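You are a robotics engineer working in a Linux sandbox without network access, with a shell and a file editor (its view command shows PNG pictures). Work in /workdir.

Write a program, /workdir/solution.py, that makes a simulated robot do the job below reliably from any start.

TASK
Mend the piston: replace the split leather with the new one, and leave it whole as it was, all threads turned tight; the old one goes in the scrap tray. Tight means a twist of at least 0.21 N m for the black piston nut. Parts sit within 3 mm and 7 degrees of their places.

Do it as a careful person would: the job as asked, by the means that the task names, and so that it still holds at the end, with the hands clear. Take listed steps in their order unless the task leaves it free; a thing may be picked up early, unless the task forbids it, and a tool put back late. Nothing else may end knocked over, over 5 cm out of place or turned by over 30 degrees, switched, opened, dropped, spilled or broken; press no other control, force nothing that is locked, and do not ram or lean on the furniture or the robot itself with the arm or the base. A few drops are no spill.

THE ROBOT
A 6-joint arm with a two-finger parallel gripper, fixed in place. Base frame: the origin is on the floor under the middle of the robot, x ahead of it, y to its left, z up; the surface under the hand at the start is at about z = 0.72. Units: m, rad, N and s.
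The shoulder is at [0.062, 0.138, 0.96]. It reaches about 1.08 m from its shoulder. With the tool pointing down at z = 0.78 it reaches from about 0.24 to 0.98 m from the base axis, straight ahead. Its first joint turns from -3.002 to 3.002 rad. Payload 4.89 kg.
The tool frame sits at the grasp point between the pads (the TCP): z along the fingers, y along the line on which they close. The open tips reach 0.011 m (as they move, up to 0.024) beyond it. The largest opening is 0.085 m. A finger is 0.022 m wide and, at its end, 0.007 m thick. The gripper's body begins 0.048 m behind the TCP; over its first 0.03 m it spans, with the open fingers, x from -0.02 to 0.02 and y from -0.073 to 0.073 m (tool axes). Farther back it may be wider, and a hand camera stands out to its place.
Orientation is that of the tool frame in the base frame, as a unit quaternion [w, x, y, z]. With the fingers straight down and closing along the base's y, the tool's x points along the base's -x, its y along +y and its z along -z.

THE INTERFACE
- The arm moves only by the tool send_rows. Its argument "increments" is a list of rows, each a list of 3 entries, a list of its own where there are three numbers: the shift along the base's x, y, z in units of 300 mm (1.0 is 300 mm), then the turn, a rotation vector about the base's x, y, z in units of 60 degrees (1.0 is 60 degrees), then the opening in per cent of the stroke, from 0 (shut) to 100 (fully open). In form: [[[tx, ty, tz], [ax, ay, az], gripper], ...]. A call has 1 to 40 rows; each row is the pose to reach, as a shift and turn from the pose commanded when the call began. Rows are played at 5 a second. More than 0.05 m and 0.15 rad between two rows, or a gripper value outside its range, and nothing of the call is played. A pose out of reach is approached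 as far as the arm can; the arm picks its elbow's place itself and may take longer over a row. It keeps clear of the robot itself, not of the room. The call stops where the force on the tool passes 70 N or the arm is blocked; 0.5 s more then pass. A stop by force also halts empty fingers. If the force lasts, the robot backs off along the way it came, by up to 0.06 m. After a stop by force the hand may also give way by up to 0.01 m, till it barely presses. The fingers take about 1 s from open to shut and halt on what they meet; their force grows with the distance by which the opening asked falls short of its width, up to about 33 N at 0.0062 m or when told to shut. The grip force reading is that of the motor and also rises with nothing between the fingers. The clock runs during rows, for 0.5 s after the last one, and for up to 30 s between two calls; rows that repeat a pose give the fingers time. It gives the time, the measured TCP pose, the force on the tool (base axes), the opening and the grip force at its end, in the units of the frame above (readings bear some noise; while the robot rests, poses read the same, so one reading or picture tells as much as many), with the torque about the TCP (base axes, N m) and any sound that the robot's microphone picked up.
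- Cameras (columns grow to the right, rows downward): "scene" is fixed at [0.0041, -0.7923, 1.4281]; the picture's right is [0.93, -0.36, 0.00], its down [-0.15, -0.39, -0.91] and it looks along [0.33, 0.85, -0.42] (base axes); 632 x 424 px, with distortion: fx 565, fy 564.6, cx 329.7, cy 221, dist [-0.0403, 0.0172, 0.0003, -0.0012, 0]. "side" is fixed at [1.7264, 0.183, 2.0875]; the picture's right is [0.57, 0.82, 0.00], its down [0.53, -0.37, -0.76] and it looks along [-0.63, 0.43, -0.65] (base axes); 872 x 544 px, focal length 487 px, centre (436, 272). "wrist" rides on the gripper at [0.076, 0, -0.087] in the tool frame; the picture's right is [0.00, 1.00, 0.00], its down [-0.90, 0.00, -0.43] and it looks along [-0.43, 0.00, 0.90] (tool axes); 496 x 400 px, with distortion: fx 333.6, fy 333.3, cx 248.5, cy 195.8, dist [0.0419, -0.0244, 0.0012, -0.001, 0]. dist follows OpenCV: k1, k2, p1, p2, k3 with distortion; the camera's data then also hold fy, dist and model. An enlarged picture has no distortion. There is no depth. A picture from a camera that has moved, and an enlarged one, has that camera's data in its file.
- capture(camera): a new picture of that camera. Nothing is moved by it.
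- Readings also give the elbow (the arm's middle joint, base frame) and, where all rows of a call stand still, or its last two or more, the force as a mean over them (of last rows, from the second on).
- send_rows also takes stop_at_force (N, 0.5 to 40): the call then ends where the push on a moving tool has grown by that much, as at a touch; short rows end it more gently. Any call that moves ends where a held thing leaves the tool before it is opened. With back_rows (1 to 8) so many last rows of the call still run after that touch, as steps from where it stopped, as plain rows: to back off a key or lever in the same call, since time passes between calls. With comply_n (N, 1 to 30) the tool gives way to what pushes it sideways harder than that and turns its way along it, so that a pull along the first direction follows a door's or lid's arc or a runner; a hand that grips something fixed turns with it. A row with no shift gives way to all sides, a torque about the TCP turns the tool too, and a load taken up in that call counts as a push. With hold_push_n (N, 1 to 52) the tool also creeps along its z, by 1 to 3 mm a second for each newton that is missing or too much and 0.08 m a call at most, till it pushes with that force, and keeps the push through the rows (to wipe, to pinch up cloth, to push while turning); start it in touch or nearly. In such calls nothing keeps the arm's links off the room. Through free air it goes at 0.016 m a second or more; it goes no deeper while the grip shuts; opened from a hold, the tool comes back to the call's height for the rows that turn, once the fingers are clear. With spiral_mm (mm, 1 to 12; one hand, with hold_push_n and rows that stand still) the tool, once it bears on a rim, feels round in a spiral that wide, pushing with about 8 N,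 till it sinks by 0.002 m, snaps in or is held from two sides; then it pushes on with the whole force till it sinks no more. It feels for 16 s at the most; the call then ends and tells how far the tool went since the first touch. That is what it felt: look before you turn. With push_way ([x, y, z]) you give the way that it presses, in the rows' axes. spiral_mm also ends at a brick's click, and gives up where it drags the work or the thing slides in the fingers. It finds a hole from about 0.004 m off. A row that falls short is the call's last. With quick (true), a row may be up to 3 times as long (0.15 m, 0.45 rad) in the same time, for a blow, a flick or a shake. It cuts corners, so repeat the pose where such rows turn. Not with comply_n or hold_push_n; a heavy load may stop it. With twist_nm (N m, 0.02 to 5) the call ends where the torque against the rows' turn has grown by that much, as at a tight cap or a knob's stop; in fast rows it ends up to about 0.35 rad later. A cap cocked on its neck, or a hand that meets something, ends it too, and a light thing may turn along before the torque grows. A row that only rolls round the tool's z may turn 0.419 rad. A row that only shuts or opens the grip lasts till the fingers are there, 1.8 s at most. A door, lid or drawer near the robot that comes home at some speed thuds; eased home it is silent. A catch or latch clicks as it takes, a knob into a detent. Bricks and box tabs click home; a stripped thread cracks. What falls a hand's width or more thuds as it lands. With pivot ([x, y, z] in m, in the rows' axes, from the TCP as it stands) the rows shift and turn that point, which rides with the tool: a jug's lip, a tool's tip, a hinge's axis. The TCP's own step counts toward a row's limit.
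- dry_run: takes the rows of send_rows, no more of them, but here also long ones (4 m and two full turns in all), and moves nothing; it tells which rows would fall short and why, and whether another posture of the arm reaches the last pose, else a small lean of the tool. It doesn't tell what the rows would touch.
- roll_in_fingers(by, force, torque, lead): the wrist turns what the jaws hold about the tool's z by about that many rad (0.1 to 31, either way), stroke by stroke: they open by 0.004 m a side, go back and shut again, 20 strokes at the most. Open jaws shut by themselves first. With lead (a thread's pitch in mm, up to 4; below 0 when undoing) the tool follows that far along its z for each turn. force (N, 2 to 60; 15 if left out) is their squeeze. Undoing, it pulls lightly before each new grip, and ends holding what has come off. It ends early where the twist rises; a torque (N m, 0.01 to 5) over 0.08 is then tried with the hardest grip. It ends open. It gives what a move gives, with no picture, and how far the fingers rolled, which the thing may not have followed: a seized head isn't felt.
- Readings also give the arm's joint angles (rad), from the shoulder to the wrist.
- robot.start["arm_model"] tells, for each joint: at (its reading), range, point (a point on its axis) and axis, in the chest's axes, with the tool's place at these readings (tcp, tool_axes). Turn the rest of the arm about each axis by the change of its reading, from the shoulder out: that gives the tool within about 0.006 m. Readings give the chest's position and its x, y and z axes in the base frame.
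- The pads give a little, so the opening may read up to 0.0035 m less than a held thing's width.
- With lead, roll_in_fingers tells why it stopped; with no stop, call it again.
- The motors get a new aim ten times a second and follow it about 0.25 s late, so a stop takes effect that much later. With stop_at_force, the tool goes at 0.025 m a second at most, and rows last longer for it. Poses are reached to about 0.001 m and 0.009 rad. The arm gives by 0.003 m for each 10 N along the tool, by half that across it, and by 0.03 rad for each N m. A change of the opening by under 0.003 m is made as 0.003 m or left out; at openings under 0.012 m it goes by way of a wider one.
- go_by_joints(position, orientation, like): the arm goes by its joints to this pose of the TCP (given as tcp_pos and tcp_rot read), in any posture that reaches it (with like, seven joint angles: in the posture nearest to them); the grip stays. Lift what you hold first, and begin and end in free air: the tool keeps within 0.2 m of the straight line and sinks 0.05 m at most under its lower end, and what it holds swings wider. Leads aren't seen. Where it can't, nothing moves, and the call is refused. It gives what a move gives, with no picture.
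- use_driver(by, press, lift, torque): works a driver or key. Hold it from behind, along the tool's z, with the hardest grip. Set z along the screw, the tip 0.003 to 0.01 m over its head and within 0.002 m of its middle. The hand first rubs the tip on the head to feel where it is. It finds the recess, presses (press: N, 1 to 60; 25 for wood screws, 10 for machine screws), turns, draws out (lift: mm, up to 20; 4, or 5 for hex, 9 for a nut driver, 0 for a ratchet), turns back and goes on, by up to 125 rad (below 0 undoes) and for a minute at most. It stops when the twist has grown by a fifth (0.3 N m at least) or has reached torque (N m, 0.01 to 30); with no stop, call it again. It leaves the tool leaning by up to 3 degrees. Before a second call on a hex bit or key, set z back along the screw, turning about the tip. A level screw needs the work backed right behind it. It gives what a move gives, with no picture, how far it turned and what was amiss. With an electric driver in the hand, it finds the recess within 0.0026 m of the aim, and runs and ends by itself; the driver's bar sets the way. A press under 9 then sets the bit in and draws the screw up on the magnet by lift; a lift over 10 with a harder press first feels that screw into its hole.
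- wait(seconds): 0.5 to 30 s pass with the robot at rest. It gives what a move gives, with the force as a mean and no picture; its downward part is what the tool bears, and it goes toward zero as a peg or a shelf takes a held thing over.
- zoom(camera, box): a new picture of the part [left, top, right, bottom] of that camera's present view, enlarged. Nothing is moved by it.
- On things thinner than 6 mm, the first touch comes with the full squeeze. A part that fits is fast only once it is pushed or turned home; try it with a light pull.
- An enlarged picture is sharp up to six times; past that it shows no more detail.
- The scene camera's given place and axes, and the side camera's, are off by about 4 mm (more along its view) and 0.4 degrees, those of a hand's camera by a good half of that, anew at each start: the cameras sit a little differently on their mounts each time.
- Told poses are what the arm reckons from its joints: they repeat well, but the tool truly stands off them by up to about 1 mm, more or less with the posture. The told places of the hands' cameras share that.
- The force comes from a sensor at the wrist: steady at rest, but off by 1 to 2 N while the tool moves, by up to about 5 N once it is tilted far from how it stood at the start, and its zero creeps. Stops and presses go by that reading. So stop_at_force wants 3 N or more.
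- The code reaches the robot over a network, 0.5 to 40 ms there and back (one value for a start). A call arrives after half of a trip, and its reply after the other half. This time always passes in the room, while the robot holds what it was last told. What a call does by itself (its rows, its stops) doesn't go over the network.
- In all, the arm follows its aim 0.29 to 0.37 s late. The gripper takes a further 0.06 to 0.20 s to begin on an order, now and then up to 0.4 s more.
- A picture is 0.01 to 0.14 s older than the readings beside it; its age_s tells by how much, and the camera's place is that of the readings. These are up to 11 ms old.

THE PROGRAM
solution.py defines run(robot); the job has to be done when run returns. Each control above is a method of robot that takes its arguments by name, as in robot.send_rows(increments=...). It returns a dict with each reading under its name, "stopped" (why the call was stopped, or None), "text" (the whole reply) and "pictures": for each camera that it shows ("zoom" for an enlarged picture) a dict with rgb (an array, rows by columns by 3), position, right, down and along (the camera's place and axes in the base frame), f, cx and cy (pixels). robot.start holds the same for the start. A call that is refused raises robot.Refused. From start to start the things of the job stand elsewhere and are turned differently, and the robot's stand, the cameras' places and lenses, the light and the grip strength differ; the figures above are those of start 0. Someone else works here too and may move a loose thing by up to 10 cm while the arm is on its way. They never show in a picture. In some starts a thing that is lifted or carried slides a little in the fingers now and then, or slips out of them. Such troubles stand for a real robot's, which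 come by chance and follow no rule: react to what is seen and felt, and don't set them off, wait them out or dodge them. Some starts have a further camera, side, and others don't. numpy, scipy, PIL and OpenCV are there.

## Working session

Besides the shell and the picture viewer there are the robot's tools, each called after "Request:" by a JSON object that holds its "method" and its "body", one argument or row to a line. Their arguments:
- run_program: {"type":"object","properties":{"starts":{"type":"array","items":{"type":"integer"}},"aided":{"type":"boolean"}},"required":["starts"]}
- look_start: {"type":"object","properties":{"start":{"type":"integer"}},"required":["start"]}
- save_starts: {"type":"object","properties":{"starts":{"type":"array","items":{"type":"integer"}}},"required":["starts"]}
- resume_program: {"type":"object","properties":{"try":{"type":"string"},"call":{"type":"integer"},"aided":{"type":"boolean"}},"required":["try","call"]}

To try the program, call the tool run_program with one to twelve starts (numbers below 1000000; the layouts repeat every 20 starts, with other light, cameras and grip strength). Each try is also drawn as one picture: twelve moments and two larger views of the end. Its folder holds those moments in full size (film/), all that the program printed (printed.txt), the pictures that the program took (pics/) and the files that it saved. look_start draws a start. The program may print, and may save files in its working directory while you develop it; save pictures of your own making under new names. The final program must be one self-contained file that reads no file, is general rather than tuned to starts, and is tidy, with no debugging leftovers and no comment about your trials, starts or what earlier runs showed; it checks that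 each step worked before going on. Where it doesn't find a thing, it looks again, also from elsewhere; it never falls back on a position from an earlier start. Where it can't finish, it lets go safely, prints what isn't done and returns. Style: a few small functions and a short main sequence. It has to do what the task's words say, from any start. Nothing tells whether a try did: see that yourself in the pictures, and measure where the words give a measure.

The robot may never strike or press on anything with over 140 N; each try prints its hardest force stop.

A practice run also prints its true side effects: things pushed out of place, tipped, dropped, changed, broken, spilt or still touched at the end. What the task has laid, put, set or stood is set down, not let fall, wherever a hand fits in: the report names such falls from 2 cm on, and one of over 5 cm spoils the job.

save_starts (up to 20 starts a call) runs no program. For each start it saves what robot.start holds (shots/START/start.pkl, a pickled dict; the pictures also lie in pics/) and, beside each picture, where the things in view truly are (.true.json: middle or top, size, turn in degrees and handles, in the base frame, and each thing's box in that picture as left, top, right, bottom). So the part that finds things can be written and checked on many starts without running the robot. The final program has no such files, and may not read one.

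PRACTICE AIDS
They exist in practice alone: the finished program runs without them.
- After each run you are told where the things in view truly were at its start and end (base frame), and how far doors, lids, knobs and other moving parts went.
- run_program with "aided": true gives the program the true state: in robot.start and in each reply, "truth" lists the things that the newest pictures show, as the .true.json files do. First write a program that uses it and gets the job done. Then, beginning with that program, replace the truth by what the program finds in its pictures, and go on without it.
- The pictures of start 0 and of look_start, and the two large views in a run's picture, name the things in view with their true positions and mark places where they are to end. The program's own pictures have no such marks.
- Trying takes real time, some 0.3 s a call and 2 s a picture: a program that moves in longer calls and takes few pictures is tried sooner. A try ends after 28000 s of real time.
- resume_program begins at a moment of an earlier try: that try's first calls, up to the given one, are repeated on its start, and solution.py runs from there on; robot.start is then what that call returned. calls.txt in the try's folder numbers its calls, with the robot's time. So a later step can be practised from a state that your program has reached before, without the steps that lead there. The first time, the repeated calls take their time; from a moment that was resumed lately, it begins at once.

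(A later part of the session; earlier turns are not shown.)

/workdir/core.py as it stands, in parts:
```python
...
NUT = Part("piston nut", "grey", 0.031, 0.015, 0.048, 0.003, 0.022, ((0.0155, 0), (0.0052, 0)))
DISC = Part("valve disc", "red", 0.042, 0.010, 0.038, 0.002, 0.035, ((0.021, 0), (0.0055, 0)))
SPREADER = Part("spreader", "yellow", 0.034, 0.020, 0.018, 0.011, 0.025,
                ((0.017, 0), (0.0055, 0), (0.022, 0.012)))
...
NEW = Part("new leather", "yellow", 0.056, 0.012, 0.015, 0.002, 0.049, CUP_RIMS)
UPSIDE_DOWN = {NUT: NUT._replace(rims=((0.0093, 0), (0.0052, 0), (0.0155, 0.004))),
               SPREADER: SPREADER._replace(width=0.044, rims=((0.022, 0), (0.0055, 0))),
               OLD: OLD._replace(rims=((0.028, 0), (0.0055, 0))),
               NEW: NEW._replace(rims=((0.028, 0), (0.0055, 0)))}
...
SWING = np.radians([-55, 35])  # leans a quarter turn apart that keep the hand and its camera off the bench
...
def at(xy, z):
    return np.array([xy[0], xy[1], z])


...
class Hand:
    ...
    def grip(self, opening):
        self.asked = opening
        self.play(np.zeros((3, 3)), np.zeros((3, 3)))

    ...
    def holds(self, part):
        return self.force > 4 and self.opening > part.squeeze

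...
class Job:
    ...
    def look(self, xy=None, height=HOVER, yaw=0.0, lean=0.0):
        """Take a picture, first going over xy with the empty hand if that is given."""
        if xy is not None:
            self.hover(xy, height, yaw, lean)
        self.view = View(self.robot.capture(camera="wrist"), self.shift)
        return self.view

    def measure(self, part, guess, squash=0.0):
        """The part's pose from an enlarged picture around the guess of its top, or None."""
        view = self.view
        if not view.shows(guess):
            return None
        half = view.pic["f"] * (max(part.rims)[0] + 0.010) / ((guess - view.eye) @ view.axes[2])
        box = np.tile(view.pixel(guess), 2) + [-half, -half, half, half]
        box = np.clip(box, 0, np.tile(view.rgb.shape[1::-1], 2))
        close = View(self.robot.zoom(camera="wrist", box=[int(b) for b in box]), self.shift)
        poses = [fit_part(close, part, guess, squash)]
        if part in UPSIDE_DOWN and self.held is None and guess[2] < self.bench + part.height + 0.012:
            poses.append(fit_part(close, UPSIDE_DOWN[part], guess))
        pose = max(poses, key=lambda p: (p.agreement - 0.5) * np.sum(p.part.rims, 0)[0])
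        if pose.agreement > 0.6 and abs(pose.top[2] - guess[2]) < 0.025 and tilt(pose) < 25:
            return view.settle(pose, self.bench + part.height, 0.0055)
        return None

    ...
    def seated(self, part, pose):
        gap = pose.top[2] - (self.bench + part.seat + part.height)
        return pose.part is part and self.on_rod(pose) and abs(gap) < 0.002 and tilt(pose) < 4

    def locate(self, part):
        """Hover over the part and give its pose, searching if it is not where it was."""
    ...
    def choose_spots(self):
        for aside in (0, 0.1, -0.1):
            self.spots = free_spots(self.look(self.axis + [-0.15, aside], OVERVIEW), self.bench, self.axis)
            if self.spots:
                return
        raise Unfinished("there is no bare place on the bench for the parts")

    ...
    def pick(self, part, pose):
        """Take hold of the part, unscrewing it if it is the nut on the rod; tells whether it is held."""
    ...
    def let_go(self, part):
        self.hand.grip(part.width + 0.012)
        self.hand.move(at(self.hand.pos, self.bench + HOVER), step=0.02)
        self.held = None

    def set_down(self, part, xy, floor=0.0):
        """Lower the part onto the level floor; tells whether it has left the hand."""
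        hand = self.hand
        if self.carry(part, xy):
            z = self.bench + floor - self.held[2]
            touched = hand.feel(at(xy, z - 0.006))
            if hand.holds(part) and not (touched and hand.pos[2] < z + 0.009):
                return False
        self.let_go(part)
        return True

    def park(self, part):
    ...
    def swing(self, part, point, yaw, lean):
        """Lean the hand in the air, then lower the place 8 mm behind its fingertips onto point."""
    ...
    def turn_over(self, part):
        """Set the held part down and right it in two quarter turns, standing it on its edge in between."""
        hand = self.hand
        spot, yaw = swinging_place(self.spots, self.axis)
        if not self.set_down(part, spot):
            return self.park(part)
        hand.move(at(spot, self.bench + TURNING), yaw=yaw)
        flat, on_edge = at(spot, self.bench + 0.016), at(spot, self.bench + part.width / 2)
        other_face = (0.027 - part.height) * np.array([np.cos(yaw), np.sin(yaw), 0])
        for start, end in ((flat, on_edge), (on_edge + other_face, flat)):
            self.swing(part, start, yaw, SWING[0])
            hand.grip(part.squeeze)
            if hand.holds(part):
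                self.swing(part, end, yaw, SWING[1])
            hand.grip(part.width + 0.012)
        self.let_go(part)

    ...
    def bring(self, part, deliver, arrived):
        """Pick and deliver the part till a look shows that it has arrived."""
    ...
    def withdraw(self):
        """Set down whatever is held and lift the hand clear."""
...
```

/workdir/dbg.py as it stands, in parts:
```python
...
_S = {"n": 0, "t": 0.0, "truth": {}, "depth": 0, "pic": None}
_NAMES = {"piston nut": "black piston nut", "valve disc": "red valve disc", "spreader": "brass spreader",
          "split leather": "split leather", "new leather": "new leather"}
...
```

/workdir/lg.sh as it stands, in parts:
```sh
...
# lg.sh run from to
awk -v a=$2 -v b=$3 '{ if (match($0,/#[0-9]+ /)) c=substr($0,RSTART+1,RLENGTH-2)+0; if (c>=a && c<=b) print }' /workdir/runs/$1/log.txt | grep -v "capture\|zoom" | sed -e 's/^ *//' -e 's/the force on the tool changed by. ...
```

```bash
cd /workdir && awk '/>turn_over/{f=1} f' runs/025_start1/log.txt | grep -v "capture\|zoom" | sed -e 's/^ *//' -e 's/the force on the tool changed by.*/FORCE/' -e 's/mean force.*\]//' | cut -c1-170 | head -56
```

```text
>turn_over piston nut(flipped) 
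>set_down piston nut(flipped) [0.4973 0.3538 0.7207] 
#29 send_rows6  t=614 p=[0.5463, 0.0511, 0.7794] yaw=0.00 lean=[0.002 0.002] F=[0.8, 0.2, -0.5] Mz=-0.01 op=0.0307 gf=42.9 
#30 send_rows14  t=618 p=[0.4975, 0.3537, 0.779] yaw=0.00 lean=[0.002 0.002] F=[0.5, -0.2, -0.1] Mz=0.01 op=0.0307 gf=43.2 
#31 send_rows14 {'stop_at_force': 4} t=621 p=[0.4977, 0.354, 0.7473] yaw=0.00 lean=[0.002 0.002] F=[0.2, 0.0, 0.6] Mz=0.01 op=0.0307 gf=43.0 stopped in row 14: FORCE
#32 wait0 {'seconds': 0.5} t=622 p=[0.4976, 0.354, 0.7473] yaw=0.00 lean=[0.002 0.002] F=[0.1, 0.2, 0.2] Mz=0.01 op=0.0307 gf=43.0 
>let_go piston nut(flipped) 
#33 send_rows4  t=624 p=[0.4976, 0.354, 0.7473] yaw=0.00 lean=[0.002 0.002] F=[0.3, -0.1, 0.1] Mz=0.01 op=0.0436 gf=0.0 
#34 send_rows6  t=626 p=[0.4975, 0.3539, 0.8309] yaw=0.00 lean=[0.002 0.002] F=[0.3, 0.4, -0.1] Mz=-0.01 op=0.0436 gf=0.0 
<set_down True
#35 send_rows15  t=630 p=[0.497, 0.354, 0.8807] yaw=1.84 lean=[-0.001  0.006] F=[-0.1, 0.0, -0.1] Mz=-0.02 op=0.0436 gf=0.0 
>swing piston nut(flipped) [0.4973 0.3538 0.7367] 1.8401202275136108 -0.9599310885968813 
#36 send_rows2  t=631 p=[0.497, 0.354, 0.8806] yaw=1.84 lean=[-0.001  0.006] F=[-0.4, -0.1, -0.2] Mz=-0.02 op=0.0436 gf=0.1 
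#37 send_rows8  t=633 p=[0.4941, 0.3656, 0.8806] yaw=1.58 lean=[ 0.22  -0.791] F=[0.0, 1.2, -1.6] Mz=-0.08 op=0.0436 gf=0.1 
#38 send_rows40 {'stop_at_force': 4} t=642 p=[0.4946, 0.3658, 0.7453] yaw=1.58 lean=[ 0.22  -0.791] F=[0.1, 1.4, -0.9] Mz=-0.1 op=0.0436 gf=0.1 
#39 send_rows4  t=644 p=[0.4946, 0.3658, 0.7453] yaw=1.58 lean=[ 0.22  -0.791] F=[0.0, 1.4, -0.9] Mz=-0.09 op=0.0304 gf=33.9 
>swing piston nut(flipped) [0.4973 0.3538 0.7362] 1.8401202275136108 0.6108652381980153 
#40 send_rows5  t=646 p=[0.4947, 0.3655, 0.7759] yaw=1.58 lean=[ 0.22  -0.791] F=[0.2, 1.1, -2.0] Mz=-0.11 op=0.0304 gf=33.7 
#41 send_rows13  t=649 p=[0.4996, 0.3457, 0.7759] yaw=1.87 lean=[-0.151  0.549] F=[-0.1, -0.3, 0.7] Mz=0.03 op=0.0304 gf=33.5 
#42 send_rows11 {'stop_at_force': 4} t=652 p=[0.4996, 0.3459, 0.7486] yaw=1.87 lean=[-0.154  0.548] F=[0.5, -0.6, 1.0] Mz=0.08 op=0.0304 gf=33.6 
#43 send_rows4  t=654 p=[0.4997, 0.3459, 0.7486] yaw=1.87 lean=[-0.16   0.553] F=[-0.1, -0.4, 1.5] Mz=0.03 op=0.0432 gf=0.1 
>swing piston nut(flipped) [0.4941 0.3654 0.7362] 1.8401202275136108 -0.9599310885968813 
#44 send_rows5  t=656 p=[0.4997, 0.346, 0.7754] yaw=1.87 lean=[-0.158  0.552] F=[0.1, -0.8, 0.7] Mz=0.03 op=0.0432 gf=0.0 
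#45 send_rows13  t=659 p=[0.4907, 0.3771, 0.7759] yaw=1.57 lean=[ 0.221 -0.791] F=[0.0, 0.5, -1.5] Mz=-0.07 op=0.0432 gf=0.2 
#46 send_rows12 {'stop_at_force': 4} t=662 p=[0.4905, 0.3771, 0.7448] yaw=1.57 lean=[ 0.219 -0.79 ] F=[-0.1, 0.9, -0.8] Mz=-0.06 op=0.0432 gf=0.1 
#47 send_rows4  t=664 p=[0.4905, 0.3771, 0.7449] yaw=1.57 lean=[ 0.219 -0.79 ] F=[0.2, 1.0, -0.5] Mz=-0.09 op=0.03 gf=34.2 
>swing piston nut(flipped) [0.4973 0.3538 0.7367] 1.8401202275136108 0.6108652381980153 
#48 send_rows5  t=666 p=[0.4908, 0.377, 0.775] yaw=1.57 lean=[ 0.219 -0.79 ] F=[0.2, 0.9, -2.3] Mz=-0.11 op=0.03 gf=34.5 
#49 send_rows13  t=669 p=[0.5003, 0.3453, 0.7756] yaw=1.87 lean=[-0.155  0.556] F=[0.2, 0.0, 0.6] Mz=0.05 op=0.03 gf=34.0 
#50 send_rows10 {'stop_at_force': 4} t=672 p=[0.4993, 0.3455, 0.7493] yaw=1.87 lean=[-0.157  0.554] F=[0.0, -0.7, 1.1] Mz=0.05 op=0.03 gf=34.3 
#51 send_rows4  t=674 p=[0.4993, 0.3456, 0.7493] yaw=1.87 lean=[-0.157  0.554] F=[-0.1, -0.6, 1.0] Mz=0.04 op=0.0432 gf=0.1 
>let_go piston nut(flipped) 
#52 send_rows4  t=675 p=[0.4993, 0.3455, 0.7493] yaw=1.87 lean=[-0.157  0.554] F=[-0.3, -0.3, 1.3] Mz=0.04 op=0.0432 gf=0.0 
#53 send_rows6  t=677 p=[0.4987, 0.3453, 0.8306] yaw=1.87 lean=[-0.153  0.555] F=[-0.2, -0.6, 0.5] Mz=0.0 op=0.0432 gf=0.0 
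>locate piston nut 
#54 send_rows3  t=678 p=[0.4991, 0.3452, 0.8805] yaw=1.87 lean=[-0.153  0.555] F=[-0.1, -0.3, 0.5] Mz=0.04 op=0.0432 gf=0.0 
#55 send_rows15  t=682 p=[0.4972, 0.3543, 0.8807] yaw=0.00 lean=[ 0.004 -0.002] F=[0.3, 0.1, 0.0] Mz=0.03 op=0.0432 gf=0.0 
#56 send_rows3  t=684 p=[0.4976, 0.3531, 0.8307] yaw=0.00 lean=[ 0.    -0.002] F=[0.4, 0.3, 0.6] Mz=0.0 op=0.0851 gf=0.1 
fit piston nut guess=[0.4975 0.3537 0.7357] top=[0.4928 0.3563 0.7395] n=[3.4 0. ] agree=0.78 sq=-0.000 err(mm)=[-1.7  0.3  5. ] truetilt=0
flipfit piston nut guess=[0.4975 0.3537 0.7357] top=[0.4925 0.3563 0.74  ] n=[0.5 0.8] agree=0.37 sq=-0.000 err(mm)=[-1.6  0.2  5.5] truetilt=0
<locate Pose(piston nut [0.4943 0.3564 0.7357] tilt 0.0)
>pick piston nut Pose(piston nut [0.4943 0.3564 0.7357] tilt 0.0) 
>line_up piston nut Pose(piston nut [0.4943 0.3564 0.7357] tilt 0.0) 
#59 send_rows2  t=685 p=[0.4945, 0.3565, 0.8006] yaw=0.00 lean=[ 0.002 -0.002] F=[0.4, 0.0, 0.5] Mz=0.02 op=0.0851 gf=0.2 
fit piston nut guess=[0.4943 0.3564 0.7357] top=[0.4927 0.3563 0.7387] n=[ 2.7 -0.2] agree=0.79 sq=-0.000 err(mm)=[-1.7  0.4  4.2] truetilt=0
flipfit piston nut guess=[0.4943 0.3564 0.7357] top=[0.4924 0.3563 0.7392] n=[0.5 0.9] agree=0.37 sq=-0.000 err(mm)=[-1.7  0.2  4.7] truetilt=0
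<line_up Pose(piston nut [0.4941 0.3563 0.7357] tilt 0.0)
#62 send_rows2  t=687 p=[0.4939, 0.3564, 0.7697] yaw=0.00 lean=[ 0.    -0.002] F=[0.0, 0.0, 0.5] Mz=0.02 op=0.0432 gf=0.0 
#63 send_rows9 {'stop_at_force': 5} t=689 p=[0.4938, 0.3565, 0.7468] yaw=0.00 lean=[ 0.002 -0.002] F=[0.2, -0.6, 0.9] Mz=0.02 op=0.0432 gf=0.1 
#64 send_rows4  t=691 p=[0.4938, 0.3566, 0.7468] yaw=0.00 lean=[ 0.    -0.002] F=[-0.1, -0.7, 0.8] Mz=0.02 op=0.0307 gf=43.1 
<pick True
>mount piston nut 
>slip_on piston nut 0.056999999999999995 
fit piston nut guess=[0.4938 0.3566 0.7357] top=[0.4941 0.357  0.7357] n=[0. 0.] agree=0.88 sq=0.003 err(mm)=[0.1 1.  0.2] truetilt=0
#67 send_rows6  t=694 p=[0.4936, 0.3566, 0.7784] yaw=0.00 lean=[ 0.    -0.002] F=[-0.2, -0.2, -0.4] Mz=0.0 op=0.0307 gf=42.7 
#68 send_rows10  t=696 p=[0.6803, 0.3199, 0.8155] yaw=0.00 lean=[ 0.    -0.002] F=[-0.1, -0.3, -0.3] Mz=-0.01 op=0.0307 gf=42.5 
```

```bash
cd /workdir && grep -h "^ *fit piston nut guess=\[[0-9. ]* 0.73" runs/018_*/log.txt | grep "agree=0.[6-9]" | sed 's/.*guess=\[[^ ]* *[^ ]* *\([0-9.]*\) *\] top=\[[^ ]* *[^ ]* *\([0-9.]*\) *\].*/\1 \2/' | awk '{printf "%.1f ", ($2-$1)*1000}'; echo
cat > b5.py <<'E'

def body(job, part):
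    job.held = None
    for p in (NEW, SPREADER, DISC, NUT):
        job.last_seen[p.name] = at(job.axis - [0.12, 0], job.bench + p.height)
    for p in FLIP:
        job.choose_spots()
        pose = job.locate(p)
        if p is SPREADER:
            wide = SPREADER._replace(width=0.044, tip=0.002)
            job.pick(wide, pose._replace(part=wide))
        else:
            job.pick(p, pose)
        job.turn_over(UPSIDE_DOWN[p])
        job.look(job.last_seen[p.name])
        print("flipped", p.name, _S["truth"][_NAMES[p.name]]["tilt"])
    for part in (NEW, SPREADER, DISC):
        job.choose_spots()
        job.bring(part, job.mount, job.seated)
    job.choose_spots()
    job.bring(NUT, job.mount, lambda _, pose: job.tight and job.seated(NUT, pose))
    job.withdraw()
    print("done")
FLIP = (NEW, SPREADER, NUT)
E
for s in 29 28; do grep -B3 ">bring new" runs/018_start$s/log.txt | grep -o "#[0-9]*" | tail -1; done
```

```text
2.7 3.1 2.4 0.0 3.2 3.4 2.6 0.0 4.2 3.1 3.0 0.0 3.4 2.6 2.4 0.0 4.2 4.3 3.4 0.0 4.0 3.8 2.6 0.0 2.9 2.6 0.0 3.2 3.4 2.9 0.0 3.9 4.0 2.9 0.0 2.9 2.9 2.1 0.0 0.9 0.1 0.6 0.0 3.2 2.7 2.2 0.0 2.8 2.8 2.4 0.0 
#126
#126
```

```bash
cd /workdir && sed -i 's/part.height, 0.0055)/part.height, 0.007)/' core.py && python mkexp.py 018_start29 126 b5.py
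```

```text
new leather [0.7152, 0.2866, 0.732] [0.715, 0.2865, 0.8311]
```

Request:
{"method": "resume_program", "body": {
  "try": "018_start29",
  "call": 126,
  "aided": true
}}

```text
start 29: the program crashed; ended at 1111 s after 448 calls; force stops 0; side effects: none; picture: runs/026_start29/film.png
truly, at the start (base frame, m): new leather middle [0.711, 0.284, 0.726], turned -75.0 degrees; brass spreader middle [0.83, 0.32, 0.748], turned -90.0 degrees; red valve disc middle [0.83, 0.32, 0.763], turned -90.0 degrees; black piston nut middle [0.83, 0.32, 0.775], turned -90.0 degrees; split leather middle [0.83, 0.32, 0.741], turned -90.0 degrees; scrap top [0.678, 0.086, 0.724], turned -73.0 degrees
truly, at the end (base frame, m): new leather middle [0.83, 0.32, 0.741], turned -101.0 degrees; brass spreader middle [0.718, 0.354, 0.73], turned 115.0 degrees; red valve disc middle [0.639, 0.339, 0.725], turned -90.0 degrees; black piston nut middle [0.667, 0.251, 0.727], turned 14.0 degrees; split leather middle [0.678, 0.086, 0.73], turned -73.0 degrees; scrap top [0.678, 0.086, 0.724], turned -73.0 degrees; blue dripper middle [0.824, 0.542, 0.743], turned -90.0 degrees; blue dripper middle [0.868, 0.542, 0.743], turned -90.0 degrees; red dripper middle [0.824, 0.588, 0.743], turned -90.0 degrees; red dripper middle [0.912, 0.542, 0.743], turned -90.0 degrees; scrap tray middle [0.678, 0.086, 0.731], turned -73.0 degrees; green dripper middle [0.868, 0.588, 0.743], turned -90.0 degrees; white stopper middle [0.956, 0.542, 0.739], turned -90.0 degrees; red dripper middle [0.956, 0.588, 0.743], turned -90.0 degrees; pump piston leaflet middle [1.134, 0.376, 0.853], turned -86.0 degrees
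flipped new leather 178
flipped spreader 180
flipped piston nut 180
Traceback (most recent call last):
  File "solution.py", line 878, in run
    body(job, part)
    ~~~~^^^^^^^^^^^
  File "solution.py", line 863, in body
    job.bring(part, job.mount, job.seated)
    ~~~~~~~~~^^^^^^^^^^^^^^^^^^^^^^^^^^^^^
  File "solution.py", line 803, in g
    r = f(self, *a, **k)
  File "solution.py", line 709, in bring
    raise Unfinished(f"the {part.name} did not get to its place")
<run_path>.Unfinished: the spreader did not get to its place
```

```bash
cd /workdir && python mkexp.py 018_start28 126 b5.py
```

```text
new leather [0.6671, 0.2385, 0.732] [0.6672, 0.2384, 0.8307]
```

Request:
{"method": "resume_program", "body": {
  "try": "018_start28",
  "call": 126,
  "aided": true
}}

```text
start 28: the program crashed; ended at 1178 s after 445 calls; force stops 0; side effects: none; picture: runs/027_start28/film.png
truly, at the start (base frame, m): new leather middle [0.665, 0.235, 0.726], turned -94.0 degrees; brass spreader middle [0.63, 0.32, 0.748], turned -90.0 degrees; red valve disc middle [0.63, 0.32, 0.763], turned -90.0 degrees; black piston nut middle [0.63, 0.32, 0.775], turned -90.0 degrees; split leather middle [0.63, 0.32, 0.741], turned -90.0 degrees; scrap top [0.526, 0.062, 0.724], turned -70.0 degrees; blue dripper middle [0.624, 0.542, 0.743], turned -90.0 degrees
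truly, at the end (base frame, m): 
flipped new leather 180
flipped spreader 180
flipped piston nut 0
Traceback (most recent call last):
  File "solution.py", line 878, in run
    body(job, part)
    ~~~~^^^^^^^^^^^
  File "solution.py", line 863, in body
    job.bring(part, job.mount, job.seated)
    ~~~~~~~~~^^^^^^^^^^^^^^^^^^^^^^^^^^^^^
  File "solution.py", line 803, in g
    r = f(self, *a, **k)
  File "solution.py", line 709, in bring
    raise Unfinished(f"the {part.name} did not get to its place")
<run_path>.Unfinished: the spreader did not get to its place
```

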